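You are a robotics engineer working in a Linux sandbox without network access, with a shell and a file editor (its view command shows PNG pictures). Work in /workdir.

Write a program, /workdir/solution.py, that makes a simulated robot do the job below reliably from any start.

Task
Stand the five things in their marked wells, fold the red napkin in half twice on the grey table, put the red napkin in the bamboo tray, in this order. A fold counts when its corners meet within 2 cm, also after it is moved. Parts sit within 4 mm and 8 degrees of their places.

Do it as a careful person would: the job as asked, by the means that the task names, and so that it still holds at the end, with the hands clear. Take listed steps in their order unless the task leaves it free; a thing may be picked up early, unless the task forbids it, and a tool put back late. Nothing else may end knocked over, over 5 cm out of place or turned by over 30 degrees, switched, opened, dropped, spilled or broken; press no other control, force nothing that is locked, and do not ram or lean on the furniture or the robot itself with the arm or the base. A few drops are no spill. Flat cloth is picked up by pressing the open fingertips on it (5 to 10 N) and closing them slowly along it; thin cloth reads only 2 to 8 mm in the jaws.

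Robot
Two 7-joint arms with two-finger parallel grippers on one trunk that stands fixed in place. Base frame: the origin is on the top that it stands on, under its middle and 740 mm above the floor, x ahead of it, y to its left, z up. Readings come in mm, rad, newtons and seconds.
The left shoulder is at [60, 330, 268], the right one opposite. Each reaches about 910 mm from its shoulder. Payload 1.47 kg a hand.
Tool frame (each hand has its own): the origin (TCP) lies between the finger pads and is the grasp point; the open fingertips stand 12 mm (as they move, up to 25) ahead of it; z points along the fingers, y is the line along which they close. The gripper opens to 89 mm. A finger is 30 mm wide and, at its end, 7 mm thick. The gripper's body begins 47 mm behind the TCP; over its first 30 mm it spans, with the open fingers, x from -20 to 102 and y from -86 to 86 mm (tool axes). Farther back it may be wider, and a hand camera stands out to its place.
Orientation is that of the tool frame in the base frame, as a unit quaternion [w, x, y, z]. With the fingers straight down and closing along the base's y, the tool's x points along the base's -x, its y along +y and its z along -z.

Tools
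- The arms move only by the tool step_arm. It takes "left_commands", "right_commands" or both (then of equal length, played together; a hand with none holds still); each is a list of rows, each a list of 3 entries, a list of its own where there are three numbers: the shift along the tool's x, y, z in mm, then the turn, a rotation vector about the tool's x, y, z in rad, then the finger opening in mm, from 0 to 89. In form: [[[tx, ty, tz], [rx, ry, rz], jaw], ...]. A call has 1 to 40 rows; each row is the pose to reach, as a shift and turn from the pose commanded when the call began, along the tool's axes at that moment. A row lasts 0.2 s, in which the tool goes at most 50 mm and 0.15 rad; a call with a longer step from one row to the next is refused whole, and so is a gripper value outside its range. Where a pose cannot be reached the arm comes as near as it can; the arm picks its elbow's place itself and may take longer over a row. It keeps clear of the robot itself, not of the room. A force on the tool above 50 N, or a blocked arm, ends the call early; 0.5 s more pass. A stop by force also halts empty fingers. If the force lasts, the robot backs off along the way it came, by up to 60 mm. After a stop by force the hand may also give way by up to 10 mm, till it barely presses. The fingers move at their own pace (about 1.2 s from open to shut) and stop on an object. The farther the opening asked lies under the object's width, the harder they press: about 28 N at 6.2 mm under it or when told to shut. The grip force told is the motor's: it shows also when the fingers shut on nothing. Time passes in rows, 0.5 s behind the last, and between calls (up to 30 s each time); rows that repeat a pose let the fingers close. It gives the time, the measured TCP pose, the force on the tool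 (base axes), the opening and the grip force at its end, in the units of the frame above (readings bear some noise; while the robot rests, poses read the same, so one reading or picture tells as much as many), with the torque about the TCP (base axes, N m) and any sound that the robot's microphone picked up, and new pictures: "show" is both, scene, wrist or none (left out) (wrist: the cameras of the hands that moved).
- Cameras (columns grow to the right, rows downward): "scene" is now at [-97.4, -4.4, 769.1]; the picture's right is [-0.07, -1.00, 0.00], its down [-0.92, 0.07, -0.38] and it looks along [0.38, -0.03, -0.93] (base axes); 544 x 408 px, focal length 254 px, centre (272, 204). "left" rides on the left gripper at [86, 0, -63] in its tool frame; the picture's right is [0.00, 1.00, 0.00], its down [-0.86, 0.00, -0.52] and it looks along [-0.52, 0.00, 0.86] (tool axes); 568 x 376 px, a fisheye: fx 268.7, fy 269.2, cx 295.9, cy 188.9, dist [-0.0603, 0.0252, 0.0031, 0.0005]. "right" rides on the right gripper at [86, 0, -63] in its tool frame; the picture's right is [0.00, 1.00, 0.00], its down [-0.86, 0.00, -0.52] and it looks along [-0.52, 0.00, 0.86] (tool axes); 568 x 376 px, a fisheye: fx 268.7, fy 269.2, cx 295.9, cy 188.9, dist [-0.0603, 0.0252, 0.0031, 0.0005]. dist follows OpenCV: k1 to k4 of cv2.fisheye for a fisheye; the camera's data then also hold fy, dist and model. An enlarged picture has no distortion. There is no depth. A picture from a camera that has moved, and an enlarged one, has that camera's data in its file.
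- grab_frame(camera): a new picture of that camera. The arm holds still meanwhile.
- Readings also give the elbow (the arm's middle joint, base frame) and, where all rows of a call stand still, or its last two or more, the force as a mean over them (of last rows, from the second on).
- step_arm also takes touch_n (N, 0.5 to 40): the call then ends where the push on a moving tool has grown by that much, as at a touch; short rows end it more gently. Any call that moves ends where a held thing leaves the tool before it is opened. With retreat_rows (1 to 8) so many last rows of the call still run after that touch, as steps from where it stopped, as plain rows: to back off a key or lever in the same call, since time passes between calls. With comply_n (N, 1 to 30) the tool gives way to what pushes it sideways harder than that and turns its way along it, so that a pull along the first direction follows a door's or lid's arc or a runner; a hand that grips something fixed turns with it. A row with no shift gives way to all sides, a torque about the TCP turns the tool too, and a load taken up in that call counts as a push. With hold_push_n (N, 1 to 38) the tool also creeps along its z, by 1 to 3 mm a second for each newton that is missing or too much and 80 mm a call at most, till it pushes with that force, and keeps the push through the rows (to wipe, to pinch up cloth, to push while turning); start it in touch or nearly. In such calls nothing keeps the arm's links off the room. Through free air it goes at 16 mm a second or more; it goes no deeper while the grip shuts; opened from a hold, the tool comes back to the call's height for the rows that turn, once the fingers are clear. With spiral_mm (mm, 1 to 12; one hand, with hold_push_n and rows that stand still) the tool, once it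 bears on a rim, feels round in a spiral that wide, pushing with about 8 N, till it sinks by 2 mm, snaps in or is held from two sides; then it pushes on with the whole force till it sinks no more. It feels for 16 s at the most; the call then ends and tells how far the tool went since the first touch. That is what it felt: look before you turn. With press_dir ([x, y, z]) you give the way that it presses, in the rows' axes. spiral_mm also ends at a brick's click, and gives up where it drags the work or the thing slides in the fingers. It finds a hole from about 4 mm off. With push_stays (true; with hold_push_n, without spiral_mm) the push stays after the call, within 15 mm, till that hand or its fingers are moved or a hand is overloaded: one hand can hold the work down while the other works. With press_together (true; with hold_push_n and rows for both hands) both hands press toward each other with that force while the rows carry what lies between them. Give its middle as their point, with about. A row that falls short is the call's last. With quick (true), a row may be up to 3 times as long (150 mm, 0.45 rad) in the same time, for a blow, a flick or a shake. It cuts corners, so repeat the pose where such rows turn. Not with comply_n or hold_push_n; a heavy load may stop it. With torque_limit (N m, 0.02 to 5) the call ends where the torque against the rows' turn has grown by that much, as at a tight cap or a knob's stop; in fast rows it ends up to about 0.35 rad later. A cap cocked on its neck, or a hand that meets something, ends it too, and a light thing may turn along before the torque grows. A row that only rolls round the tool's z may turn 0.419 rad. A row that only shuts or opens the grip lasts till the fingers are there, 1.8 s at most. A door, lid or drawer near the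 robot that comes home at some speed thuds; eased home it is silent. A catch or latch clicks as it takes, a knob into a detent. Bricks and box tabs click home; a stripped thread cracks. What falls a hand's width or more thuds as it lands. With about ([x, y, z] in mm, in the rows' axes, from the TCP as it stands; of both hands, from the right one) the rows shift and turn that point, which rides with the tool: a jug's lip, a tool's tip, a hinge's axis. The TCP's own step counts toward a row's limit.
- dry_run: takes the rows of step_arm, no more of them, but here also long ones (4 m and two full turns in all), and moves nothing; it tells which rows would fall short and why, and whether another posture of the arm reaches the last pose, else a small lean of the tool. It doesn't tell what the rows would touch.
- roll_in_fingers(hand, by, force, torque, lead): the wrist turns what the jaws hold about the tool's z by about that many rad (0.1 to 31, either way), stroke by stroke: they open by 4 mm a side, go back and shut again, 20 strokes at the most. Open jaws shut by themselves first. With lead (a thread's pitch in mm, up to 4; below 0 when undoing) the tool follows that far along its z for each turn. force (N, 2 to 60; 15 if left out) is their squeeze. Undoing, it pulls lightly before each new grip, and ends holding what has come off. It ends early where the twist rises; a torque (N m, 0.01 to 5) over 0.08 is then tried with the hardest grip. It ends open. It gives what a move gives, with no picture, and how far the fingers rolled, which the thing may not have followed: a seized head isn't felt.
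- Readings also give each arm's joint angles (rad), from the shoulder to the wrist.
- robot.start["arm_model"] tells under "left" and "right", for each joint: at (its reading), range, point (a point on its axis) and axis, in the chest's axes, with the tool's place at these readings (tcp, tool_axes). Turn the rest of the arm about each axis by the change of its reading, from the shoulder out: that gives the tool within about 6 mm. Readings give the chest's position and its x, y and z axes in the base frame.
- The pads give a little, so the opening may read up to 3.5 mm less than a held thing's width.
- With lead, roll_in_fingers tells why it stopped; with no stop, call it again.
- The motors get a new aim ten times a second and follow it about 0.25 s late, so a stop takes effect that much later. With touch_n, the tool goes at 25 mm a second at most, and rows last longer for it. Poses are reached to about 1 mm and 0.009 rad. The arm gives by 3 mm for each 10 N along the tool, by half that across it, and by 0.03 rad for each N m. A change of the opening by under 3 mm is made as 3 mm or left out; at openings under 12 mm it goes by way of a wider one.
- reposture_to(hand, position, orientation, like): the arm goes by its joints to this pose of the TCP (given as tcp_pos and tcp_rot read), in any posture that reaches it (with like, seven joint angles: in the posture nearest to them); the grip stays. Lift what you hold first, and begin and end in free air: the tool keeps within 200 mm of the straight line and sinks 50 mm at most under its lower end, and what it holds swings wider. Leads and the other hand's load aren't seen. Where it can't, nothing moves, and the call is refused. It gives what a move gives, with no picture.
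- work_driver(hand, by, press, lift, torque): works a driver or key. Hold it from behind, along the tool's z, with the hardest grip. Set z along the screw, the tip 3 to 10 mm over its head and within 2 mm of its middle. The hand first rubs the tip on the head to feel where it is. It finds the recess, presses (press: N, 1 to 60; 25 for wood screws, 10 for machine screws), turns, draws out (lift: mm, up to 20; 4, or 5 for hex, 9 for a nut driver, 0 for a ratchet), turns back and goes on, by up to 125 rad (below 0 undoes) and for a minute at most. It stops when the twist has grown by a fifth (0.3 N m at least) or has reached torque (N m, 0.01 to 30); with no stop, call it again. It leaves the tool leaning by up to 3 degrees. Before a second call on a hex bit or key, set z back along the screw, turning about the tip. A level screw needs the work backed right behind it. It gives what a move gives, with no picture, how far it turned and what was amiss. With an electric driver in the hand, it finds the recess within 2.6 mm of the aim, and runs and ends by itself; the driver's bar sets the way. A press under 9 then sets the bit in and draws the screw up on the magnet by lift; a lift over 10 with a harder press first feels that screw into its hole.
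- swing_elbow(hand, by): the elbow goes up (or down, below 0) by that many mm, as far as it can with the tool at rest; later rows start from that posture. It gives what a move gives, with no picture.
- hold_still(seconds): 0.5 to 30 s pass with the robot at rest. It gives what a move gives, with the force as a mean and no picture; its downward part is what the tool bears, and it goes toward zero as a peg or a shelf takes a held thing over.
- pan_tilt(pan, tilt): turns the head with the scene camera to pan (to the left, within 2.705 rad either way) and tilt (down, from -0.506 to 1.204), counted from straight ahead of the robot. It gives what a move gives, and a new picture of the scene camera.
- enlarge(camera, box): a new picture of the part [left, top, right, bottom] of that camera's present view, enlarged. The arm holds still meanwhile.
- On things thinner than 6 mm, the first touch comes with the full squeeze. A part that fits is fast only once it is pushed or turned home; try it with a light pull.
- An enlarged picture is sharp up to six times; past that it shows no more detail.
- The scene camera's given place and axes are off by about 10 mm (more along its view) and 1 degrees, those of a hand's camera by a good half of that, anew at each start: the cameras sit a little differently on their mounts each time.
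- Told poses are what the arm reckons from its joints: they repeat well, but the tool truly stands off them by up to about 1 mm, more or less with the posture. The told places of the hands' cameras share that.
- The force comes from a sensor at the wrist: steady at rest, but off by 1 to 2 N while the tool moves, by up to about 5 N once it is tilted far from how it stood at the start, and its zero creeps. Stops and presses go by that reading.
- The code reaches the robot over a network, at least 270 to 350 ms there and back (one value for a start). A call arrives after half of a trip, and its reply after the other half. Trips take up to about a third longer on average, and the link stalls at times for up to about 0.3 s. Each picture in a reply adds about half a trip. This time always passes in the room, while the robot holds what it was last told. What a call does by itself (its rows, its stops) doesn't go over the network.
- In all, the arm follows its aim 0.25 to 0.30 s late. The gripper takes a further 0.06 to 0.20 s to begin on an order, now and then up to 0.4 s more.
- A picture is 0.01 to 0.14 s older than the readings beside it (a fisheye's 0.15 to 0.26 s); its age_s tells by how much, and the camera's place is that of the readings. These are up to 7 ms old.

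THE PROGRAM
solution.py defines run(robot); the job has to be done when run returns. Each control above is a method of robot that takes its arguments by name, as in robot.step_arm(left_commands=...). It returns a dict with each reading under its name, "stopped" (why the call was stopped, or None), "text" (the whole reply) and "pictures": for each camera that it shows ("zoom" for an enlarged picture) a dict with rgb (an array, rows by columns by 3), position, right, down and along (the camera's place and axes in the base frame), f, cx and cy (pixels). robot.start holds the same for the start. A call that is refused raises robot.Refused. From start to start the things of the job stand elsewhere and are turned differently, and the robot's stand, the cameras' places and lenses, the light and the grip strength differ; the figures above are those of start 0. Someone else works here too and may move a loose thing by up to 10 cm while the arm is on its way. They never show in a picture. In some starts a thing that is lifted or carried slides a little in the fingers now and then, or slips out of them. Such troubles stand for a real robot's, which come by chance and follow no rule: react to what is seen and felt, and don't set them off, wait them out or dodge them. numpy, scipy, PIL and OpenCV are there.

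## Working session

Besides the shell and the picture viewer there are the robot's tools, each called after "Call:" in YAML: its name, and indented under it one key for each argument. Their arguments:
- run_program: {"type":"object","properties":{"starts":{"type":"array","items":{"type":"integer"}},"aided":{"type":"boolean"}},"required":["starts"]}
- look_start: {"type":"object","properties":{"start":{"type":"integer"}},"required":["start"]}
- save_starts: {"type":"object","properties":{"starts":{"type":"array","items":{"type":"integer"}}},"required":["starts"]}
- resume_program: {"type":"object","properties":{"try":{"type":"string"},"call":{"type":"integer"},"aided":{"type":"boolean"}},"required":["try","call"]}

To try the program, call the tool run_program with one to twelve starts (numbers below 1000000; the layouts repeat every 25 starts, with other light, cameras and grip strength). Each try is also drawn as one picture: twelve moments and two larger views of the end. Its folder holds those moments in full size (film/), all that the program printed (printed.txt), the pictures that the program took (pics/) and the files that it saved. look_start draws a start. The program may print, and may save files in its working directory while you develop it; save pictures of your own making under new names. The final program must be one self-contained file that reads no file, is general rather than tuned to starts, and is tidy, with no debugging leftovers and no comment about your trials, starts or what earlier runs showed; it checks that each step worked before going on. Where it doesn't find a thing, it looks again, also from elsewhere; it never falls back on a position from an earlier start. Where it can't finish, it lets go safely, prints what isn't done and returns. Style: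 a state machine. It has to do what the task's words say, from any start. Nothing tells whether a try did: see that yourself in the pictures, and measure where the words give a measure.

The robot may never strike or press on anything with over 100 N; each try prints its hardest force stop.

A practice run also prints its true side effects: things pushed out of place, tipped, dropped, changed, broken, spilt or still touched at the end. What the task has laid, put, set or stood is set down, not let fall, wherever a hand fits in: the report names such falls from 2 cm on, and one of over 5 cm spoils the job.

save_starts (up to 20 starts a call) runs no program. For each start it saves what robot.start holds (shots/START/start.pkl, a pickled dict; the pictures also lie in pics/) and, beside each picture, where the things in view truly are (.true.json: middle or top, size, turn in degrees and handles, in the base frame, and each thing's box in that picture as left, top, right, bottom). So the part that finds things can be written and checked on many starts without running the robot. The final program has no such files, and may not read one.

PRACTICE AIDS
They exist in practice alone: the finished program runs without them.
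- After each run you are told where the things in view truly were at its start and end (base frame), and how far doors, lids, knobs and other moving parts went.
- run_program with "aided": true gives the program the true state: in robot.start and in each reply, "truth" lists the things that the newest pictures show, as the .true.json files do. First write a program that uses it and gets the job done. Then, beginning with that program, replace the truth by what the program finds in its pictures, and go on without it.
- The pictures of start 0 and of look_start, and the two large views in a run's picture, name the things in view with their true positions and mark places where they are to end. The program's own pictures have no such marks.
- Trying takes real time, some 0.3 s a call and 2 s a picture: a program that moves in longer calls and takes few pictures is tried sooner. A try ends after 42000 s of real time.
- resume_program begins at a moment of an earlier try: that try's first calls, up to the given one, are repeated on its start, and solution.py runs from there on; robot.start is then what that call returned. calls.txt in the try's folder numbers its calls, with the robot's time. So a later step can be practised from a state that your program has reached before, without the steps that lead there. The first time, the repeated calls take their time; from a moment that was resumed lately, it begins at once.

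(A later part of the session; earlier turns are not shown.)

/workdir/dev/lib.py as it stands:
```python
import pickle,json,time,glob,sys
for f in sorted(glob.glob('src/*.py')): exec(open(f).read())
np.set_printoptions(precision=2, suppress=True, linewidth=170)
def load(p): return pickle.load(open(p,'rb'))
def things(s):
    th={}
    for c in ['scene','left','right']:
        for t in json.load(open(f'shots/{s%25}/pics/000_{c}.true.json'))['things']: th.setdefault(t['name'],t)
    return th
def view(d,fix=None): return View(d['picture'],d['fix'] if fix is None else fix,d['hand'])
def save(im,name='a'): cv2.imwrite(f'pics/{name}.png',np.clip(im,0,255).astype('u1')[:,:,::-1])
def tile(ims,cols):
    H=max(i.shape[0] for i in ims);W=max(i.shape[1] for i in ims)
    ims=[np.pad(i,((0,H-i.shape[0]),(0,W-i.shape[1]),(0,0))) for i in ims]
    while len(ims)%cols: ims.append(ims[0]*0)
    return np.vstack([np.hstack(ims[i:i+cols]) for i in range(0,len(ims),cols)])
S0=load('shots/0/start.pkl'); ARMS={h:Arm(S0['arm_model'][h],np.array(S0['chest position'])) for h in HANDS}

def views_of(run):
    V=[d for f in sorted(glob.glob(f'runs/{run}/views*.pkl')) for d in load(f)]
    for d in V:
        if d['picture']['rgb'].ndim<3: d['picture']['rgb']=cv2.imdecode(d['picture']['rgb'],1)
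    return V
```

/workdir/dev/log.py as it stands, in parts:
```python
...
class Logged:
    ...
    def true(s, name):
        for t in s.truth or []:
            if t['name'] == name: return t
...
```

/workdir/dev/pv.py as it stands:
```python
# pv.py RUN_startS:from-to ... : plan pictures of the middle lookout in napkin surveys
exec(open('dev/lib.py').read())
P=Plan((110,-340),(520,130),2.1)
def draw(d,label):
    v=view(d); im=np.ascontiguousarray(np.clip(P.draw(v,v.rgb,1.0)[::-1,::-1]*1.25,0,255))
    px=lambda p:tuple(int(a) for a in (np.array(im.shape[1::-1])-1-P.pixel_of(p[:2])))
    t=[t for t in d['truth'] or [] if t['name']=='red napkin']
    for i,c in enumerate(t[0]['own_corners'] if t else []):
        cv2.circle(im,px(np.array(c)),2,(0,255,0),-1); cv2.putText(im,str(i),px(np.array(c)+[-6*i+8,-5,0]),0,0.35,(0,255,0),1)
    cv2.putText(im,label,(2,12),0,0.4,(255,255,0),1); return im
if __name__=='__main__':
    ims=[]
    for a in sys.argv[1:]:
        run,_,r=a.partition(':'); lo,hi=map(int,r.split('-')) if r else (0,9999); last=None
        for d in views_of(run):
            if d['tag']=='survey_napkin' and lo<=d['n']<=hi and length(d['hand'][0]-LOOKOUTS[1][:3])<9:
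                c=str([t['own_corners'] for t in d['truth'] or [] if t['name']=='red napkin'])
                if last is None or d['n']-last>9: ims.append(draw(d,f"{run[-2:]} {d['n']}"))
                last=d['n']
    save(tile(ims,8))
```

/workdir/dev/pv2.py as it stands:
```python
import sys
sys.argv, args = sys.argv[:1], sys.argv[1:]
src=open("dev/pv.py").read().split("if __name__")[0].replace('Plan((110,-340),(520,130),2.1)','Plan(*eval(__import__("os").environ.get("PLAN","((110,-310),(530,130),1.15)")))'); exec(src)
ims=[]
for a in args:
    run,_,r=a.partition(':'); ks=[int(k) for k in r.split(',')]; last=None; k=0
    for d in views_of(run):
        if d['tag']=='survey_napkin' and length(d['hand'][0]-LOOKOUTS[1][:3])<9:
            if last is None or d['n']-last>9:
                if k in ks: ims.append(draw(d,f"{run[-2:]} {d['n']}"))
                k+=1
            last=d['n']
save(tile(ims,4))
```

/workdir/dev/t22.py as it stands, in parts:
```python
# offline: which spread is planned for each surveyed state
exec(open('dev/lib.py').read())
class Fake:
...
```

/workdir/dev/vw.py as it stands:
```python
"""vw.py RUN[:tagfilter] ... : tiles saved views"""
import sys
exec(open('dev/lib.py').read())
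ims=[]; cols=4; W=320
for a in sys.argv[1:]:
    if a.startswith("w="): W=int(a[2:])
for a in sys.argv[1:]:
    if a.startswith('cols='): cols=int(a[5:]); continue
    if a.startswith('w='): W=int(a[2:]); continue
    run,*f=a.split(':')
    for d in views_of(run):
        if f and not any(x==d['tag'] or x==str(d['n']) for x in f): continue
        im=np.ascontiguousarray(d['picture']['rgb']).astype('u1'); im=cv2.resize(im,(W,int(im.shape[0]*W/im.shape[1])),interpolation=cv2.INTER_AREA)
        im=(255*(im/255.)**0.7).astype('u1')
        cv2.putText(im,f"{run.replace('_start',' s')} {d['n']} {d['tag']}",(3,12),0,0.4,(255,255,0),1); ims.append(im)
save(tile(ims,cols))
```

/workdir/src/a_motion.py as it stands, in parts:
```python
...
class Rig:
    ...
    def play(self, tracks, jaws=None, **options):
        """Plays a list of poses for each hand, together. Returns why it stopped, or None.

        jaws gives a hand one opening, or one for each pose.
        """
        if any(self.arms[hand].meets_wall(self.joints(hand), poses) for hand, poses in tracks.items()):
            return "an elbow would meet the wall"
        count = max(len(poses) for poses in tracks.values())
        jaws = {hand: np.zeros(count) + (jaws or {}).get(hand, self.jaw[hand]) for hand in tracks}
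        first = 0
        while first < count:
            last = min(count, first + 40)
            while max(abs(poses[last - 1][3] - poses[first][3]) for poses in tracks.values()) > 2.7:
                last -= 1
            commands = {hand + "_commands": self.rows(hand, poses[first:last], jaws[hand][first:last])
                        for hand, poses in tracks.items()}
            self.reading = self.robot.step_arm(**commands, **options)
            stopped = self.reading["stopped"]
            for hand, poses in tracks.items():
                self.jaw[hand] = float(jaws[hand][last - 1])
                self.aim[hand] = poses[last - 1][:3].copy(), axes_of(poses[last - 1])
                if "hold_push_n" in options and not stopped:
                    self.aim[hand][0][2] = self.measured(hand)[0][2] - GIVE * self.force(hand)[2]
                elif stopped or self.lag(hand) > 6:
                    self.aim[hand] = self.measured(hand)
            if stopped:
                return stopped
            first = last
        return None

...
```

```bash
cd /workdir; awk '$1>=266 && $1<=285 || /^ /{ if ($1 ~ /^[0-9]+$/) p=1; if (p) print } $1 ~ /^[0-9]+$/ && $1>285 {exit}' runs/058_start15/calls.log | sed 's/ real [0-9]*//; s/_commands//g; s/[0-9]\{8,\}//g' | cut -c1-300; grep -A12 "call 266" runs/058_start15/log.txt | cut -c1-250
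```

```text
266 grab_frame {'camera': 'right'}
267 reposture_to {'hand': 'right', 'position': [408., -300., 173.]} t=517.2 |r [409.3, -300.8, 172.8] F[0.1, 0.0, 0.4] gap 88.9 gf 0.1 None
268 step_arm {'right': 1} t=519.1 |r [409.3, -300.7, 172.8] F[-0.2, 0.1, 0.2] gap 43.6 gf 0.0 None
269 reposture_to {'hand': 'left', 'position': [245., -269., 173.]} t=524.6 |l [245.4, -269.9, 173.9] F[0.0, 0.3, -0.6] gap 56.2 gf 0.0 None
270 step_arm {'left': 1} t=526.1 |l [245.6, -269.6, 173.7] F[0.0, 0.1, -0.3] gap 43.9 gf 0.1 None
271 dry_run {'left': 18, 'right': 18}
272 hold_still {'seconds': 0.5} t=527.7  None
273 grab_frame {'camera': 'right'}
274 step_arm {'left': 5, 'right': 5} t=531.0 |l [246.7, -272.4, 33.7] F[0.3, 0.2, -0.1] gap 43.9 gf 0.2 |r [408.4, -300.0, 33.2] F[0.1, -0.1, 0.4] gap 43.6 gf 0.0 None
275 step_arm {'left': 21, 'right': 21, 'hold_push_n': 6.0} t=536.1 |l [247.8, -278.7, 27.5] F[4.6, -0.1, 2.8] gap 4.3 gf 5.6 |r [401.5, -300.8, 27.2] F[-3.7, 1.0, 6.4] gap 8.6 gf 19.5 None
      > the left wrist leant on something, up to 30 N
      > hardest press of base, trunk or arm so far: 31 N
276 step_arm {'left': 1, 'right': 1} t=537.1 |l [245.6, -278.8, 38.7] F[4.7, -1.4, -0.7] gap 4.0 gf 3.3 |r [398.3, -300.9, 37.6] F[-4.9, 1.3, 0.4] gap 3.6 gf 4.1 None
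      > the right wrist leant on something, up to 35 N
      > hardest press of base, trunk or arm so far: 35 N
277 step_arm {'left': 17, 'right': 17} t=540.8 |l [247.0, -284.3, 41.0] F[1.8, -0.3, -0.2] gap 2.5 gf 28.0 |r [397.7, -295.7, 37.9] F[-2.6, -0.2, 0.3] gap 2.9 gf 3.0 stopped in row 1 (left hand): the arm was blocked (hand on the other arm); the commanded pose is now the measured one
      > the left upper arm leant on something, up to 311 N
      > hardest press of base, trunk or arm so far: 293 N
      > stops so far: 1
      > stopped in row 1 (left hand): the arm was blocked (hand on the other arm); the commanded pose is now the measured one
278 step_arm {'left': 23, 'right': 23} t=547.5 |l [232.8, -19.0, 103.7] F[2.5, -0.3, -0.4] gap 2.5 gf 27.3 |r [381.7, -29.7, 102.5] F[-2.7, 0.0, 0.4] gap 1.4 gf 27.3 None
      > the left upper arm leant on something, up to 62 N
      > hardest press of base, trunk or arm so far: 293 N
      > stops so far: 1
279 step_arm {'left': 13, 'right': 13, 'touch_n': 5} t=551.0 |l [233.2, -19.5, 41.6] F[2.4, -0.3, -0.3] gap 2.5 gf 27.9 |r [382.2, -30.3, 41.2] F[-3.0, 0.3, 0.7] gap 1.4 gf 27.9 None
      > hardest press of base, trunk or arm so far: 293 N
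      > stops so far: 1
280 step_arm {'left': 1} t=552.6 |l [233.5, -18.6, 40.6] F[0.3, 0.2, -0.2] gap 29.5 gf 0.0 None
      > hardest press of base, trunk or arm so far: 293 N
      > stops so far: 1
281 step_arm {'right': 1} t=554.3 |r [382.9, -30.4, 41.7] F[-0.4, -0.6, 0.2] gap 29.5 gf 0.1 None
      > hardest press of base, trunk or arm so far: 293 N
      > stops so far: 1
282 step_arm {'left': 6, 'right': 6} t=557.1 |l [233.0, -18.6, 169.1] F[0.0, 0.1, -0.6] gap 29.5 gf 0.1 |r [381.7, -30.5, 169.9] F[0.1, -0.4, -0.1] gap 29.5 gf 0.1 None
      > hardest press of base, trunk or arm so far: 293 N
      > stops so far: 1
283 step_arm {'left': 3} t=558.9 |l [247.3, 71.6, 208.5] F[0.2, -0.1, -0.7] gap 29.5 gf 0.0 None
      > hardest press of base, trunk or arm so far: 293 N
      > stops so far: 1
284 reposture_to {'hand': 'left', 'position': [363., 640., 263.]} t=564.3 |l [362.8, 639.8, 263.0] F[-0.1, 0.1, -0.4] gap 29.5 gf 0.1 None
      > hardest press of base, trunk or arm so far: 293 N
      > stops so far: 1
285 reposture_to {'hand': 'right', 'position': [323., 99., 314.]} t=570.4 |r [322.9, 99.1, 314.8] F[-0.9, -0.9, -0.2] gap 29.5 gf 0.0 None
      > hardest press of base, trunk or arm so far: 293 N
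      > stops so far: 1
STATE spread 510.4 call 266
   pinch y {'left': ([247.0, -272.0], 0.8, 'corner', 2, 38), 'right': ([409.0, -300.0], -1.6, 'corner', 1, 68)}
   pinched [4.0, 3.6]
Trouble: stopped in row 1 (left hand): the arm was blocked (hand on the other arm); the commanded pose is now the measured one
STATE recover 540.8 call 277
STATE lay_down 540.8 call 277
   feel False [([233.2, -19.5, 41.6], 0.1, [2.4, -0.3, -0.3]), ([382.2, -30.3, 41.2], -0.3, [-3.0, 0.3, 0.7])]
STATE locate_tray 557.1 call 282
STATE feel_table_edge 573.8 call 288
STATE survey_napkin 573.8 call 288
   TRUE [[397, -74, 9], [384, -98, 1], [250, 13, 2], [304, -92, 1]] 0.23 top 49.0 max 174.0
   square [[203, 38], [252, -97], [445, -78], [429, 37]] sides [226. 144. 194. 116.] stray 26.4 area 0.23 front 500.20000000000005
STATE spread 585.4 call 297
```

```bash
cd /workdir; grep -v "^   top" runs/058_start12/log.txt | sed -n '8,40p' | cut -c1-200; python3 - <<'E'
import json,glob
for s in (10,0,12):
    th={}
    for c in ['scene','left','right']:
        j=json.load(open(f'shots/{s}/pics/000_{c}.true.json'))
        for t in j['things']: th.setdefault(t['name'],t)
    print(s,[ (k,v.get('centre') or v.get('top')) for k,v in th.items() if 'well' in k or 'salt' in k.lower() or 'pepper' in k.lower()], [k for k in j if k!='things'])
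E
```

```text
STATE check_seat 75.2 call 37
STATE survey_things 78.4 call 40
STATE pick 94.3 call 49
STATE carry 106.3 call 56
STATE place 111.4 call 57
   feel True [([192.6, 350.2, 79.6], 4.6, [0.7, 0.0, 0.2])]
STATE check_seat 123.4 call 64
STATE survey_things 125.8 call 67
STATE pick 142.0 call 76
STATE carry 155.5 call 83
Trouble: stopped in row 6 (right hand): the held thing left the tool; the commanded pose is now the measured one
STATE recover 157.3 call 84
STATE locate_tray 160.7 call 86
STATE measure_wells 166.7 call 89
STATE survey_things 184.6 call 98
STATE stand_up 212.6 call 116
Trouble: the fallen oil cruet is not where it was seen
STATE recover 223.4 call 121
STATE locate_tray 226.0 call 123
STATE measure_wells 230.2 call 126
STATE survey_things 248.2 call 135
STATE stand_up 277.7 call 153
Trouble: the fallen oil cruet is not where it was seen
STATE recover 289.4 call 158
STATE locate_tray 292.0 call 160
STATE measure_wells 297.0 call 163
STATE survey_things 314.9 call 172
STATE stand_up 346.3 call 190
Trouble: the fallen oil cruet is not where it was seen
STATE recover 358.0 call 195
Not done: the oil cruet is not in its well; the pepper shaker is not in its well; the salt shaker is not in its well; the napkin is not folded twice; the napkin is not in the tray.
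10 [('salt shaker', [304.0, -366.0, 32.0]), ('pepper shaker', [410.0, -281.0, 32.0])] ['time_s']
0 [('salt shaker', [89.0, -233.0, 32.0]), ('pepper shaker', [356.0, -372.0, 32.0])] ['time_s']
12 [('salt shaker', [178.0, -387.0, 32.0]), ('pepper shaker', [429.0, -420.0, 32.0])] ['time_s']
```

```bash
cd /workdir; for s in 0 9 13 16 19; do echo == $s; tac runs/058_start$s/log.txt | awk '/STATE fold_once/{f=1} {print} f&&/TRUE/{exit}' | tac | grep -E "TRUE|square|edges|STATE (fold|stow|slide|check)|scooped|pinched" | sed 's/front 50.*//; s/STATE //' | cut -c1-150; done
```

```text
== 0
   TRUE [[491, -232, 7], [162, -232, 1], [169, 102, 1], [499, 95, 1]] 0.99 top 10.0 max 470.0
   square [[166, -238], [499, -236], [503, 94], [166, 97]] sides [335. 333. 330. 337.] stray 4.2 area 1.01 
fold_once 656.9 call 313
   pinched [2.0, 2.0]
   TRUE [[468, 65, 2], [470, 65, 1], [136, 63, 1], [138, 68, 1]] 0.49 top 17.0 max 334.0
   square [[136, 68], [137, -98], [471, -94], [470, 70]] sides [334. 166. 334. 164.] stray 5.7 area 0.5 
slide_out 709.2 call 331
   TRUE [[522, 65, 0], [520, 66, -10], [189, 68, 1], [191, 73, 1]] 0.5 top 16.0 max 333.0
   square [[186, -92], [519, -96], [524, 70], [189, 73]] sides [165. 333. 166. 335.] stray 4.3 area 0.5 
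fold_again 749.2 call 345
   edges [524.19  70.13] [524.  69.]
   edges [189.07  72.64] [188.  70.]
   scooped [2.0, 2.0]
   edges [196.  70.] [187.    73.63]
   TRUE [[182, 70, 3], [188, 72, 4], [185, 69, 1], [186, 74, 1]] 0.27 top 16.0 max 6.0
   square [[182, 70], [182, -97], [351, -93], [349, 76]] sides [167. 167. 170. 169.] stray 3.6 area 0.26 
slide_out 803.3 call 364
   TRUE [[357, 73, 3], [363, 75, 4], [360, 71, 1], [361, 77, 1]] 0.26 top 12.0 max 6.0
   square [[356, -92], [527, -92], [527, 78], [357, 73]] sides [166. 172. 170. 170.] stray 4.0 area 0.26 
stow 851.2 call 379
   scooped [4.4, 3.6]
check_tray 889.6 call 393
   TRUE [[255, 326, 8], [258, 326, 10], [258, 325, 6], [255, 328, 7]] 0.27 top 16.0 max 5.0
   square [[255, 324], [261, 160], [429, 169], [421, 333]] sides [166. 164. 168. 165.] stray 3.8 area 0.25 
== 9
   TRUE [[161, -232, 1], [159, 97, 1], [488, 102, 1], [489, -227, 11]] 0.98 top 11.0 max 467.0
   square [[157, 92], [163, -244], [497, -232], [487, 101]] sides [330. 335. 335. 333.] stray 6.3 area 1.01 front 499.9
fold_once 665.8 call 312
   pinched [2.1, 2.1]
   TRUE [[471, 66, 1], [139, 65, 1], [137, 68, 2], [469, 66, 11]] 0.51 top 14.0 max 334.0
   square [[132, 67], [137, -102], [475, -95], [471, 71]] sides [339. 169. 338. 166.] stray 4.9 area 0.51 front 499.9
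slide_out 718.2 call 331
   TRUE [[520, 67, -7], [189, 75, 1], [188, 78, 2], [519, 66, 12]] 0.52 top 12.0 max 332.0
   square [[183, -92], [519, -96], [520, 71], [184, 75]] sides [168. 336. 167. 336.] stray 3.4 area 0.51 front 499.9
fold_again 758.4 call 345
   edges [520.39  71.5 ] [520.  71.]
   edges [184.25  75.44] [184.    73.36]
   scooped [2.4, 11.9]
   edges [192.    73.36] [194.  76.]
   TRUE [[196, 72, 5], [199, 75, 1], [199, 77, 2], [193, 74, 1]] 0.26 top 19.0 max 7.0
   square [[181, -93], [346, -99], [356, 72], [190, 72]] sides [166. 164. 171. 166.] stray 5.4 area 0.25 front 499.9
slide_out 810.6 call 364
   TRUE [[363, 64, 5], [366, 67, 1], [366, 69, 2], [360, 66, 1]] 0.25 top 19.0 max 7.0
   square [[359, 66], [360, -100], [523, -97], [524, 73]] sides [166. 166. 163. 170.] stray 6.3 area 0.25 front 499.9
stow 855.9 call 378
   scooped [3.8, 14.3]
check_tray 897.0 call 392
   TRUE [[263, 323, 13], [264, 322, 6], [261, 324, 6], [269, 303, 8]] 0.26 top 23.0 max 23.0
   square [[260, 321], [263, 155], [433, 169], [424, 332]] sides [164. 166. 170. 163.] stray 8.4 area 0.25 front 499.9
== 13
   TRUE [[170, -234, 1], [164, 94, 2], [492, 100, 4], [501, -229, 3]] 0.97 top 7.0 max 467.0
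   square [[163, 92], [173, -243], [508, -230], [495, 102]] sides [332. 335. 336. 332.] stray 6.4 area 1.01 
fold_once 690.7 call 331
   pinched [2.0, 2.0]
   TRUE [[474, 65, 1], [142, 67, 1], [142, 67, 5], [473, 67, 5]] 0.5 top 16.0 max 332.0
   square [[136, 69], [140, -98], [475, -94], [474, 71]] sides [338. 168. 335. 165.] stray 5.7 area 0.51 
slide_out 754.0 call 349
   TRUE [[521, 65, -5], [188, 70, 1], [189, 69, 5], [521, 67, 2]] 0.5 top 13.0 max 333.0
   square [[184, -96], [518, -96], [521, 70], [185, 70]] sides [166. 334. 167. 335.] stray 3.4 area 0.51 
fold_again 794.0 call 363
   edges [520.6   70.41] [521.    68.46]
   edges [185.16  69.94] [185.  68.]
   scooped [2.4, 2.4]
   edges [193.  68.] [191.  72.]
   TRUE [[196, 69, 6], [190, 69, 1], [193, 69, 4], [188, 67, 4]] 0.26 top 15.0 max 8.0
   square [[187, 67], [191, -99], [358, -93], [354, 77]] sides [167. 166. 167. 170.] stray 4.1 area 0.25 
slide_out 844.8 call 382
   TRUE [[365, 72, 6], [358, 72, 1], [361, 72, 4], [356, 70, 4]] 0.26 top 13.0 max 9.0
   square [[357, 72], [358, -95], [526, -92], [525, 76]] sides [168. 167. 168. 168.] stray 7.2 area 0.25 
stow 891.2 call 397
   scooped [12.4, 2.8]
check_tray 930.0 call 411
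   TRUE [[257, 322, 6], [254, 306, 6], [272, 247, 6], [252, 246, 6]] 0.26 top 44.0 max 76.0
   square [[252, 316], [255, 155], [426, 168], [417, 334]] sides [166. 162. 172. 167.] stray 12.4 area 0.25 
   TRUE [[257, 322, 6], [254, 306, 6], [272, 247, 6], [252, 246, 6]] 0.26 top 44.0 max 76.0
   square [[251, 319], [246, 156], [421, 171], [416, 344]] sides [167. 162. 176. 174.] stray 17.3 area 0.26 
   TRUE [[257, 322, 6], [254, 306, 6], [272, 247, 6], [252, 246, 6]] 0.26 top 44.0 max 76.0
   square [[250, 321], [244, 158], [422, 173], [416, 348]] sides [168. 163. 178. 175.] stray 17.9 area 0.26 
== 16
   TRUE [[473, -252, 1], [150, -223, 1], [172, 107, 1], [497, 79, 12]] 0.98 top 12.0 max 468.0
   square [[150, -231], [480, -252], [507, 81], [166, 102]] sides [334. 330. 333. 342.] stray 6.5 area 1.02 
fold_once 649.5 call 302
   pinched [2.0, 2.0]
   TRUE [[473, 66, 1], [468, 65, 1], [133, 61, 1], [142, 61, 14]] 0.5 top 17.0 max 340.0
   square [[130, 68], [136, -100], [471, -96], [469, 71]] sides [339. 168. 335. 167.] stray 8.8 area 0.51 
slide_out 709.2 call 320
   TRUE [[520, 66, -15], [517, 65, -14], [188, 69, 1], [197, 68, 14]] 0.5 top 16.0 max 332.0
   square [[186, -93], [522, -97], [518, 70], [186, 74]] sides [168. 336. 167. 332.] stray 7.2 area 0.51 
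slide_out 749.8 call 334
   TRUE [[520, 67, -21], [517, 65, -20], [193, 71, 1], [201, 70, 14]] 0.5 top 17.0 max 328.0
   square [[190, -90], [519, -96], [515, 72], [190, 77]] sides [167. 329. 169. 325.] stray 7.3 area 0.5 
slide_out 788.6 call 348
   TRUE [[513, 68, -32], [512, 65, -30], [201, 76, 1], [210, 75, 14]] 0.47 top 17.0 max 314.0
   square [[196, -86], [505, -95], [509, 73], [200, 81]] sides [167. 309. 169. 309.] stray 6.3 area 0.47 
   TRUE [[513, 68, -32], [512, 65, -30], [201, 76, 1], [210, 75, 14]] 0.47 top 17.0 max 314.0
   square [[196, -86], [506, -95], [509, 73], [199, 81]] sides [167. 310. 169. 310.] stray 6.9 area 0.47 
== 19
   TRUE [[168, 102, 1], [496, 101, 5], [500, -237, 1], [167, -231, 1]] 0.98 top 5.0 max 474.0
   square [[165, -240], [504, -237], [497, 98], [167, 97]] sides [336. 339. 335. 330.] stray 6.6 area 1.02 
fold_once 617.0 call 303
   pinched [1.9, 1.9]
   TRUE [[135, 63, 1], [138, 68, 7], [476, 66, 1], [470, 64, 1]] 0.5 top 15.0 max 341.0
   square [[136, 69], [135, -100], [471, -97], [472, 68]] sides [337. 169. 336. 165.] stray 4.6 area 0.51 
slide_out 673.6 call 321
   TRUE [[185, 66, 1], [189, 70, 7], [523, 66, -10], [519, 62, -7]] 0.5 top 11.0 max 338.0
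   square [[184, -98], [520, -101], [522, 66], [187, 70]] sides [167. 336. 167. 335.] stray 4.7 area 0.51 
fold_again 713.3 call 335
   edges [522.24  66.02] [522.    65.71]
   edges [187.43  69.61] [186.  69.]
   scooped [10.3, 1.9]
   edges [194.  69.] [194.  74.]
   TRUE [[192, 67, 1], [196, 71, 5], [194, 72, 10], [215, 73, 6]] 0.26 top 32.0 max 24.0
   square [[190, -98], [343, -102], [364, 69], [193, 72]] sides [170. 153. 172. 172.] stray 6.8 area 0.25 
   TRUE [[192, 67, 1], [196, 71, 5], [194, 72, 10], [215, 73, 6]] 0.26 top 32.0 max 24.0
   square [[188, -98], [342, -102], [364, 70], [191, 73]] sides [172. 154. 174. 174.] stray 7.2 area 0.26 
```

```bash
cd /workdir; python3 dev/vw.py 058_start9:fold_again:stow 058_start19:fold_again 058_start13:check_tray w=520 cols=3; grep -A3 -E "^(35[0-6]) " runs/058_start9/calls.log | sed 's/ real [0-9]*//; s/_commands//g; s/[0-9]\{8,\}//g' | cut -c1-260 | head -24
```

```text
350 hold_still {'seconds': 0.5} t=773.5  None
351 grab_frame {'camera': 'right'}
352 step_arm {'left': 11, 'right': 11} t=777.3 |l [490.8, 54.7, 5.4] F[0.3, 0.4, 0.4] gap 71.8 gf 0.1 |r [488.7, -78.2, 5.2] F[0.8, 1.2, 0.9] gap 72.1 gf 0.0 None
353 step_arm {'left': 16, 'right': 16} t=781.4 |l [513.9, 53.8, 32.0] F[-1.3, 0.3, 6.5] gap 2.4 gf 27.4 |r [512.6, -79.1, 28.1] F[0.7, 1.0, 0.7] gap 11.9 gf 24.5 None
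354 step_arm {'left': 8, 'right': 8} t=784.0 |l [379.5, 55.0, 143.5] F[0.0, 0.0, 0.2] gap 2.1 gf 28.0 |r [378.8, -77.5, 143.0] F[0.4, 0.3, 0.3] gap 11.5 gf 23.9 None
355 hold_still {'seconds': 0.5} t=785.4  None
356 grab_frame {'camera': 'right'}
357 step_arm {'left': 9, 'right': 9} t=788.6 |l [221.5, 59.9, 39.2] F[0.1, 0.0, 0.5] gap 2.1 gf 27.8 |r [219.9, -72.8, 40.1] F[-0.5, -0.2, 2.3] gap 2.4 gf 27.9 None
358 step_arm {'left': 6, 'right': 6} t=790.7 |l [204.7, 59.4, 41.4] F[0.3, 0.1, 0.5] gap 28.3 gf 0.1 |r [203.6, -73.7, 41.6] F[0.2, -0.7, -0.2] gap 27.6 gf 0.1 None
359 step_arm {'left': 8, 'right': 8} t=794.0 |l [255.8, 58.9, 195.0] F[0.0, 0.2, 0.5] gap 28.0 gf 0.0 |r [255.8, -73.9, 195.3] F[0.3, 0.4, 0.4] gap 27.6 gf 0.0 None
```

View /workdir/pics/a.png

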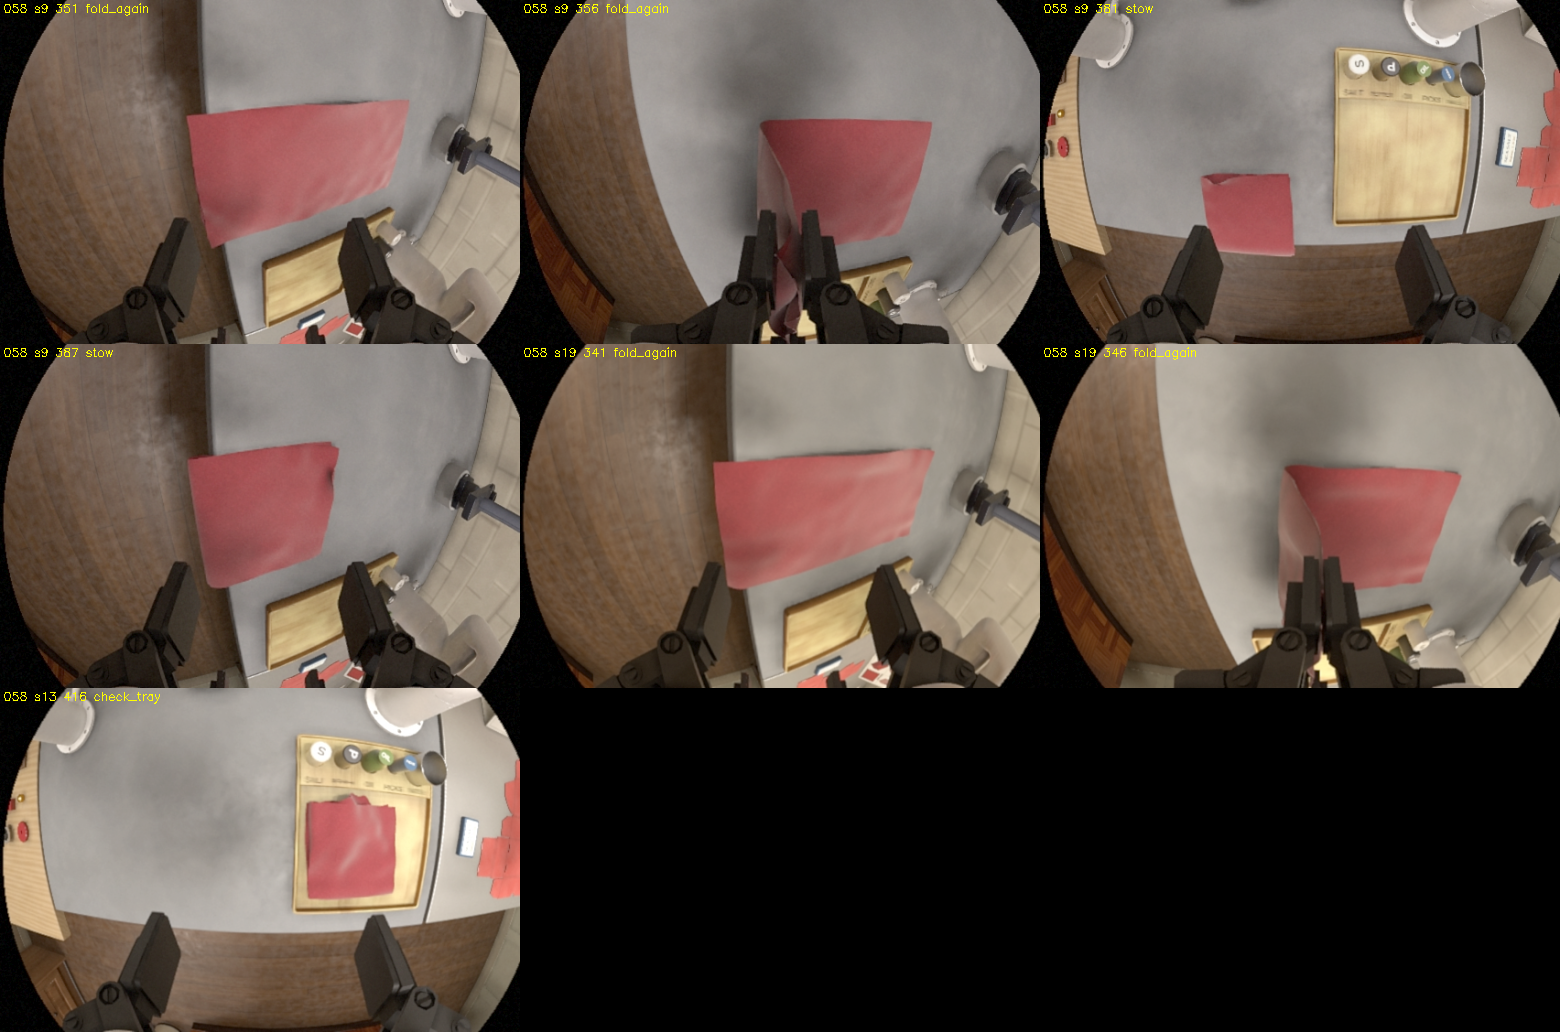

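```bash
cd /workdir; for r in $(seq 20 56); do for d in runs/0${r}_start*; do echo "$(basename $d | sed s/_start/s/) calls $(grep -c '^[0-9]' $d/calls.log 2>/dev/null) real $(grep -o 'real [0-9]*' $d/calls.log 2>/dev/null| tail -1 | cut -c6-) $(grep -hE 'pinched|scooped|gripped' $d/log.txt 2>/dev/null| tr -d ' \n' | sed 's/pinched/P/g; s/scooped/S/g' | cut -c1-130)"; done; done | awk '$3>0' | head -70; nproc
```

```text
020s0 calls 2 real 9 
021s0 calls 2 real 11 
022s0 calls 10 real 149 
023s0 calls 10 real 207 
024s0 calls 27 real 596 
025s0 calls 61 real 910 
026s0 calls 22 real 308 
027s0 calls 53 real 926 
028s0 calls 8 real 241 
029s0 calls 11 real 416 
030s0 calls 34 real 765 
031s0 calls 47 real 975 
032s0 calls 18 real 359 P[[237,42,1],[236,44,1],[254,51,3],[251,38,1]]top29.0max19.0gaps[4.0,4.8]Fy[np.float64(-0.8),np.float64(-0.1)]call10
033s0 calls 18 real 337 P[[236,43,1],[235,44,1],[252,49,4],[250,39,1]]top23.0max18.0gaps[4.0,2.8]Fy[np.float64(-1.1),np.float64(0.3)]call10
034s0 calls 19 real 360 P[[454,33,1],[170,25,1],[174,22,2],[449,29,2]]top31.0max284.0gaps[2.0,2.0]Fy[np.float64(-2.0),np.float64(1.1)]call11
035s0 calls 24 real 548 P[[460,11,1],[171,17,1],[174,14,2],[452,10,2]]top42.0max289.0gaps[4.4,4.0]Fy[np.float64(-0.8),np.float64(0.3)]call16
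036s0 calls 7 real 92 
037s0 calls 7 real 106 
038s0 calls 21 real 476 P[[234,34,1],[235,35,1],[239,32,3],[249,33,1]]top26.0max15.0gaps[4.4,3.2]Fy[-1.0,0.2]call13
039s0 calls 7 real 130 
040s0 calls 7 real 87 
041s0 calls 402 real 5277 P[1.6,1.6]P[2.0,2.4]P[2.0]P[2.4]P[1.6,2.0]P[2.0,1.6]P[2.0,4.8]P[2.0,3.2]P[4.8,2.8]P[2.0,2.0]P[4.0]P[3.2]P[2.0,3.2]
041s11 calls 384 real 4947 P[0.7,1.7]P[2.0]P[2.0,2.0]P[2.0]P[2.0]P[0.0,0.0]P[2.0,2.6]P[2.0,0.7]P[2.3]P[2.0,2.0]P[2.0,2.0]P[0.0,2.0]P[2.0]
041s13 calls 479 real 2861 P[0.0,2.0]P[2.0]P[1.6,1.6]
041s14 calls 308 real 3435 P[2.0,2.0]P[1.1,1.1]P[2.8]P[2.0,2.0]P[2.0,2.8]P[2.8,1.7]
041s17 calls 360 real 1659 
041s19 calls 411 real 4342 P[1.9,1.7]P[1.9,1.9]P[3.6]P[4.3]P[1.7,0.5]P[2.9]P[1.9,2.4]P[1.7,1.7]P[0.0,1.7]P[1.9]P[1.2,0.0]P[1.9]
041s20 calls 487 real 2255 
041s3 calls 133 real 733 
041s4 calls 343 real 4475 P[2.0,1.6]P[3.6,1.6]P[2.0,2.0]P[3.6]P[2.4]P[1.6,0.0]P[3.6]P[2.0,11.2]P[1.6,0.0]P[0.0]P[3.2]P[0.0,1.6]P[3.2]
041s9 calls 413 real 5569 P[2.1,0.0]P[2.1]P[2.1,2.1]P[2.1]P[2.1]P[3.1,2.8]P[2.1]P[3.1,2.4]P[0.0,2.1]P[0.0]P[1.8]P[0.0,2.1]P[2.1]P[3.5]P[12.2]P[0.0,2.1]P[1.8
042s0 calls 5 real 43 
043s0 calls 56 real 442 
044s0 calls 26 real 426 P[[466,64,1],[163,60,1],[171,64,7],[464,61,2]]top34.0max303.0gaps[3.6,2.8]call12
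045s0 calls 13 real 200 gripped[(1.6,28.0),(0.4,0.2)]gripped[[486,59,1],[159,61,1],[179,50,27],[479,59,2]]top28.0max327.0gaps[1.6,0.4]call12
046s0 calls 36 real 578 gripped[(2.0,27.9),(2.4,28.1)]gripped[[473,46,1],[170,49,1],[167,48,9],[463,47,2]]top31.0max306.0gaps[2.0,2.4]call25
047s0 calls 51 real 1161 
048s0 calls 42 real 919 gripped[(3.2,12.2),(2.8,28.0)]gripped[[468,42,1],[188,61,1],[185,62,9],[448,52,1]]top46.0max284.0gaps[3.2,2.8]call10gripped[(12.8,
049s0 calls 21 real 596 gripped[(4.4,9.0)]gripped[[259,41,1],[298,62,1],[293,63,10],[276,56,1]]top50.0max44.0gaps[4.4,25.6]call9
050s0 calls 39 real 655 gripped[(3.2,8.6,array([0.,-0.5,1.7])),(2.0,27.9,array([-0.1,0.4,2.1]))]gripped[[507,59,20],[187,64,1],[183,64,9],[506,58,19]]top2
051s0 calls 28 real 576 gripped[(8.4,27.9,array([7.,-1.6,1.8])),(6.0,18.7,array([5.6,1.1,-0.7]))]gripped[[508,65,-30],[508,70,-30],[501,71,-34],[506,66,-1
052s0 calls 35 real 751 gripped[(3.6,9.9,array([-0.7,-0.7,3.6])),(3.2,8.7,array([0.6,0.3,2.2]))]gripped[[519,48,44],[515,50,37],[504,59,15],[518,48,45]]to
053s0 calls 40 real 817 S[2.4,2.0]SNAPS[[506,64,14],[189,65,1],[184,65,9],[505,62,13]]max322.0[2.4,2.0]
054s0 calls 49 real 265 
055s0 calls 74 real 1310 S[2.4,2.8]SNAPS[[512,57,28],[199,68,1],[195,68,9],[510,56,27]]max318.0[2.4,2.8]S[7.2,2.8]SNAPS[[355,50,6],[370,62,1],[366,62,7],[3
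056s25 calls 83 real 550 
056s26 calls 86 real 597 
056s27 calls 88 real 597 
056s28 calls 90 real 615 
056s29 calls 49 real 336 
056s30 calls 109 real 729 
056s31 calls 47 real 327 
056s32 calls 121 real 797 
056s33 calls 78 real 553 
056s34 calls 74 real 538 
2
```

```bash
cd /workdir; for s in 17 23 13; do echo == $s; grep -E "TRUE|square" runs/058_start$s/log.txt | sed -n '7,12p' | sed 's/front .*//' | cut -c1-150; done; echo; python3 - <<'E'
import re,glob,numpy as np
for d in sorted(glob.glob('runs/05[78]_*')):
    st='';out=[]
    for l in open(d+'/log.txt'):
        if l.startswith('STATE'): st=l.split()[1]
        if l.startswith('   feel') and st=='spread':
            v=eval(l[l.index('['):])
            if len(v)==2: out.append(l.split()[1][0]+str(round(np.linalg.norm(np.subtract(v[0][0],v[1][0])))))
    print(d[5:],*out)
E
PLAN='((140,-270),(530,130),1.0)' python3 dev/pv2.py 058_start17:3,4,5 058_start23:2,3,4,5 058_start13:4
```

```text
== 17
   TRUE [[153, 98, 1], [474, 93, 1], [468, -211, 1], [158, -224, 12]] 0.94 top 16.0 max 448.0
   square [[143, -236], [474, -228], [471, 89], [137, 93]] sides [329. 332. 317. 335.] stray 11.8 area 0.97 
   TRUE [[489, 79, 1], [481, -249, 1], [177, -228, 1], [164, 90, 9]] 0.96 top 13.0 max 464.0
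   square [[155, -245], [481, -251], [489, 82], [157, 91]] sides [336. 326. 333. 333.] stray 9.3 area 1.0 
   TRUE [[160, 96, 1], [488, 98, 1], [490, -232, 1], [164, -226, 9]] 0.98 top 9.0 max 465.0
   square [[163, -239], [500, -238], [491, 95], [163, 94]] sides [333. 337. 333. 328.] stray 10.8 area 1.0 
== 23
   TRUE [[163, -230, 2], [172, 102, 1], [500, 99, 4], [485, -225, 22]] 0.98 top 22.0 max 471.0
   square [[165, -240], [502, -236], [504, 93], [168, 96]] sides [336. 337. 329. 336.] stray 14.3 area 1.01 
   TRUE [[171, 116, 5], [504, 91, 1], [475, -243, 1], [164, -203, 16]] 0.98 top 16.0 max 470.0
   square [[148, -208], [479, -250], [506, 89], [173, 114]] sides [322. 334. 339. 334.] stray 12.0 area 1.0 
   TRUE [[446, 144, 5], [498, -188, 1], [165, -235, 1], [156, 84, 5]] 0.97 top 19.0 max 472.0
   square [[126, 78], [165, -243], [502, -189], [443, 146]] sides [325. 324. 342. 340.] stray 19.7 area 1.0 
== 13
   TRUE [[490, -195, 1], [159, -227, 1], [217, 74, 4], [450, 66, 1]] 0.86 top 21.0 max 413.0
   square [[164, 95], [149, -230], [495, -199], [452, 90]] sides [288. 326. 347. 293.] stray 8.0 area 0.88 
   TRUE [[162, -231, 1], [165, 100, 1], [492, 98, 4], [492, -230, 3]] 0.98 top 7.0 max 466.0
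   square [[162, 97], [164, -238], [500, -230], [494, 100]] sides [332. 335. 337. 331.] stray 10.1 area 1.01 
   TRUE [[170, -234, 1], [164, 94, 2], [492, 100, 4], [501, -229, 3]] 0.97 top 7.0 max 467.0
   square [[163, 92], [173, -243], [508, -230], [495, 102]] sides [332. 335. 336. 332.] stray 6.4 area 1.01 

057_start1 T191 T219 T177
057_start11 T226 F201 T173
057_start13 T208 T176 T174 T194 T242
057_start2 T178 T186 T184
057_start3 T162 T178 T158
057_start4 T143
057_start5 F205
057_start6 T208 T160 T184
057_start7 T225 T199
057_start8 T210 T209 T177 T160
058_start0 T189 T243
058_start10 F230
058_start12
058_start13 T183 T241 T241 T241
058_start14 T191 T165 T226
058_start15 T174 F202
058_start16 T204 T206 T185 T243
058_start17 F252 T237 F240 T242
058_start19 T174 T202 T241 T241 T241
058_start20 T200
058_start23 T224 F244 F242 F242 T241
058_start9 T166 T235 T241 T243
```

View /workdir/pics/a.png

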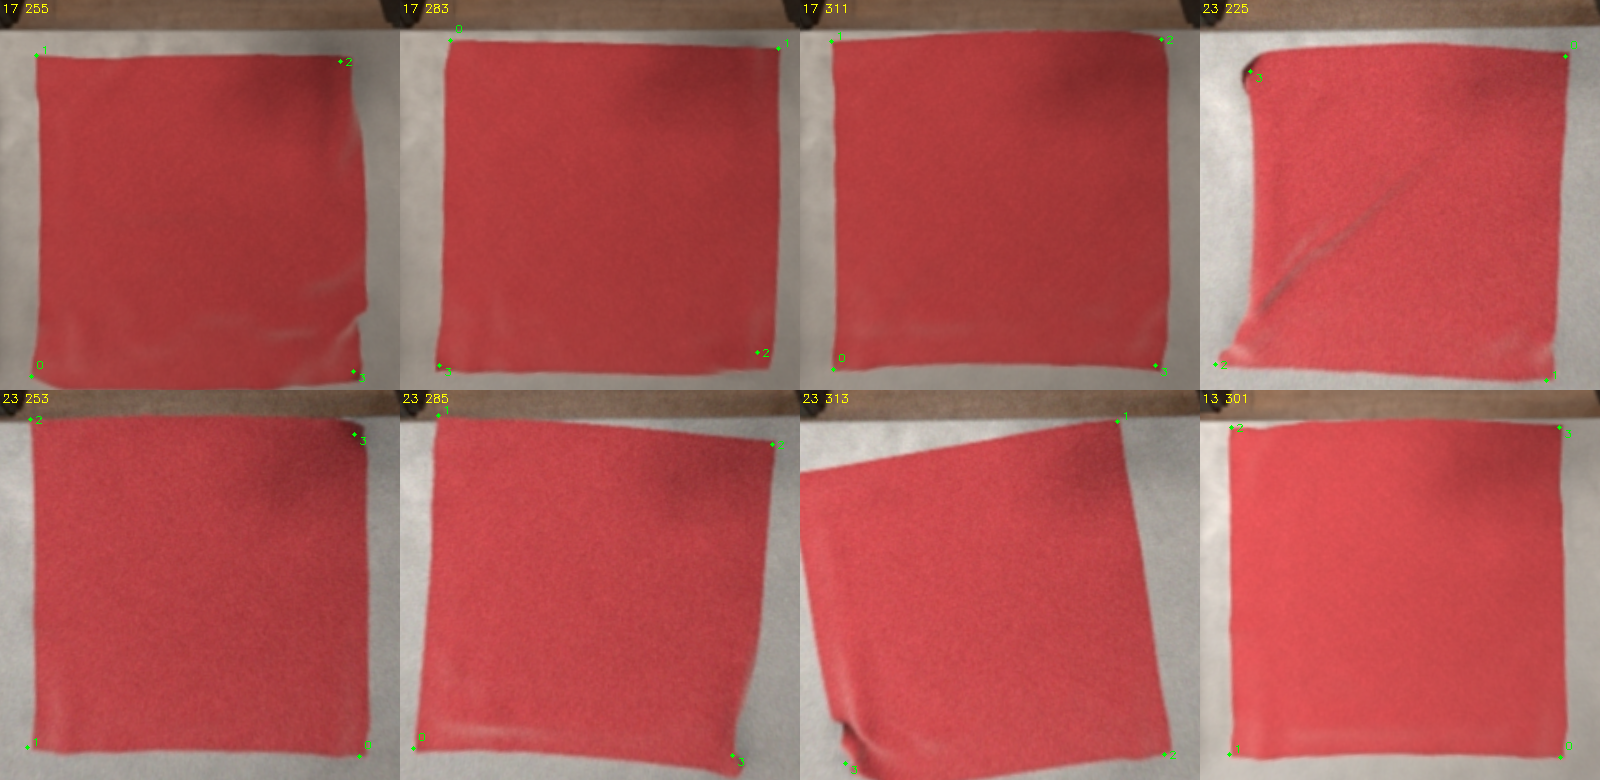

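```bash
cd /workdir; python3 - <<'E'
exec(open('dev/lib.py').read())
ims=[]
V=[d for d in views_of('058_start10') if d['tag']=='measure_wells']
ims.append(cv2.resize(V[-1]['picture']['rgb'],(520,344)))
V=views_of('058_start12')
for d in [x for x in V if x['tag']=='stand_up'][:1]+[x for x in V if x['tag']=='survey_things' and 98<x['n']<118][:4]:
    im=np.ascontiguousarray(d['picture']['rgb']); cv2.putText(im,f"{d['n']} {d['tag']}",(3,12),0,0.4,(255,255,0),1); ims.append(cv2.resize(im,(520,344)))
    t=[t for t in d['truth'] if 'oil' in t['name']]
print(t)
save(tile(ims,3))
E
grep -E "^(11[6-9]|12[01]) " runs/058_start12/calls.log | sed 's/ real [0-9]*//; s/_commands//g; s/[0-9]\{8,\}//g' | cut -c1-200
```

```text
[{'name': 'oil cruet', 'centre': [378.0, -289.0, 17.0], 'size': [34.0, 34.0, 76.0], 'yaw': -144.0, 'tilt': 90, 'foot_top_z': [-5.0, 39.0]}]
116 grab_frame {'camera': 'right'}
117 step_arm {'right': 10} t=219.0 |r [370.5, -284.1, 169.8] F[-0.3, 0.2, -0.4] gap 53.6 gf 0.0 None
118 step_arm {'right': 2} t=220.2 |r [370.2, -283.6, 114.4] F[-0.3, 0.1, -0.2] gap 53.6 gf 0.0 None
119 hold_still {'seconds': 0.5} t=221.6  None
120 grab_frame {'camera': 'right'}
121 step_arm {'right': 2} t=223.4 |r [369.9, -283.7, 170.4] F[-0.1, 0.2, -0.3] gap 53.6 gf 0.1 None
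```

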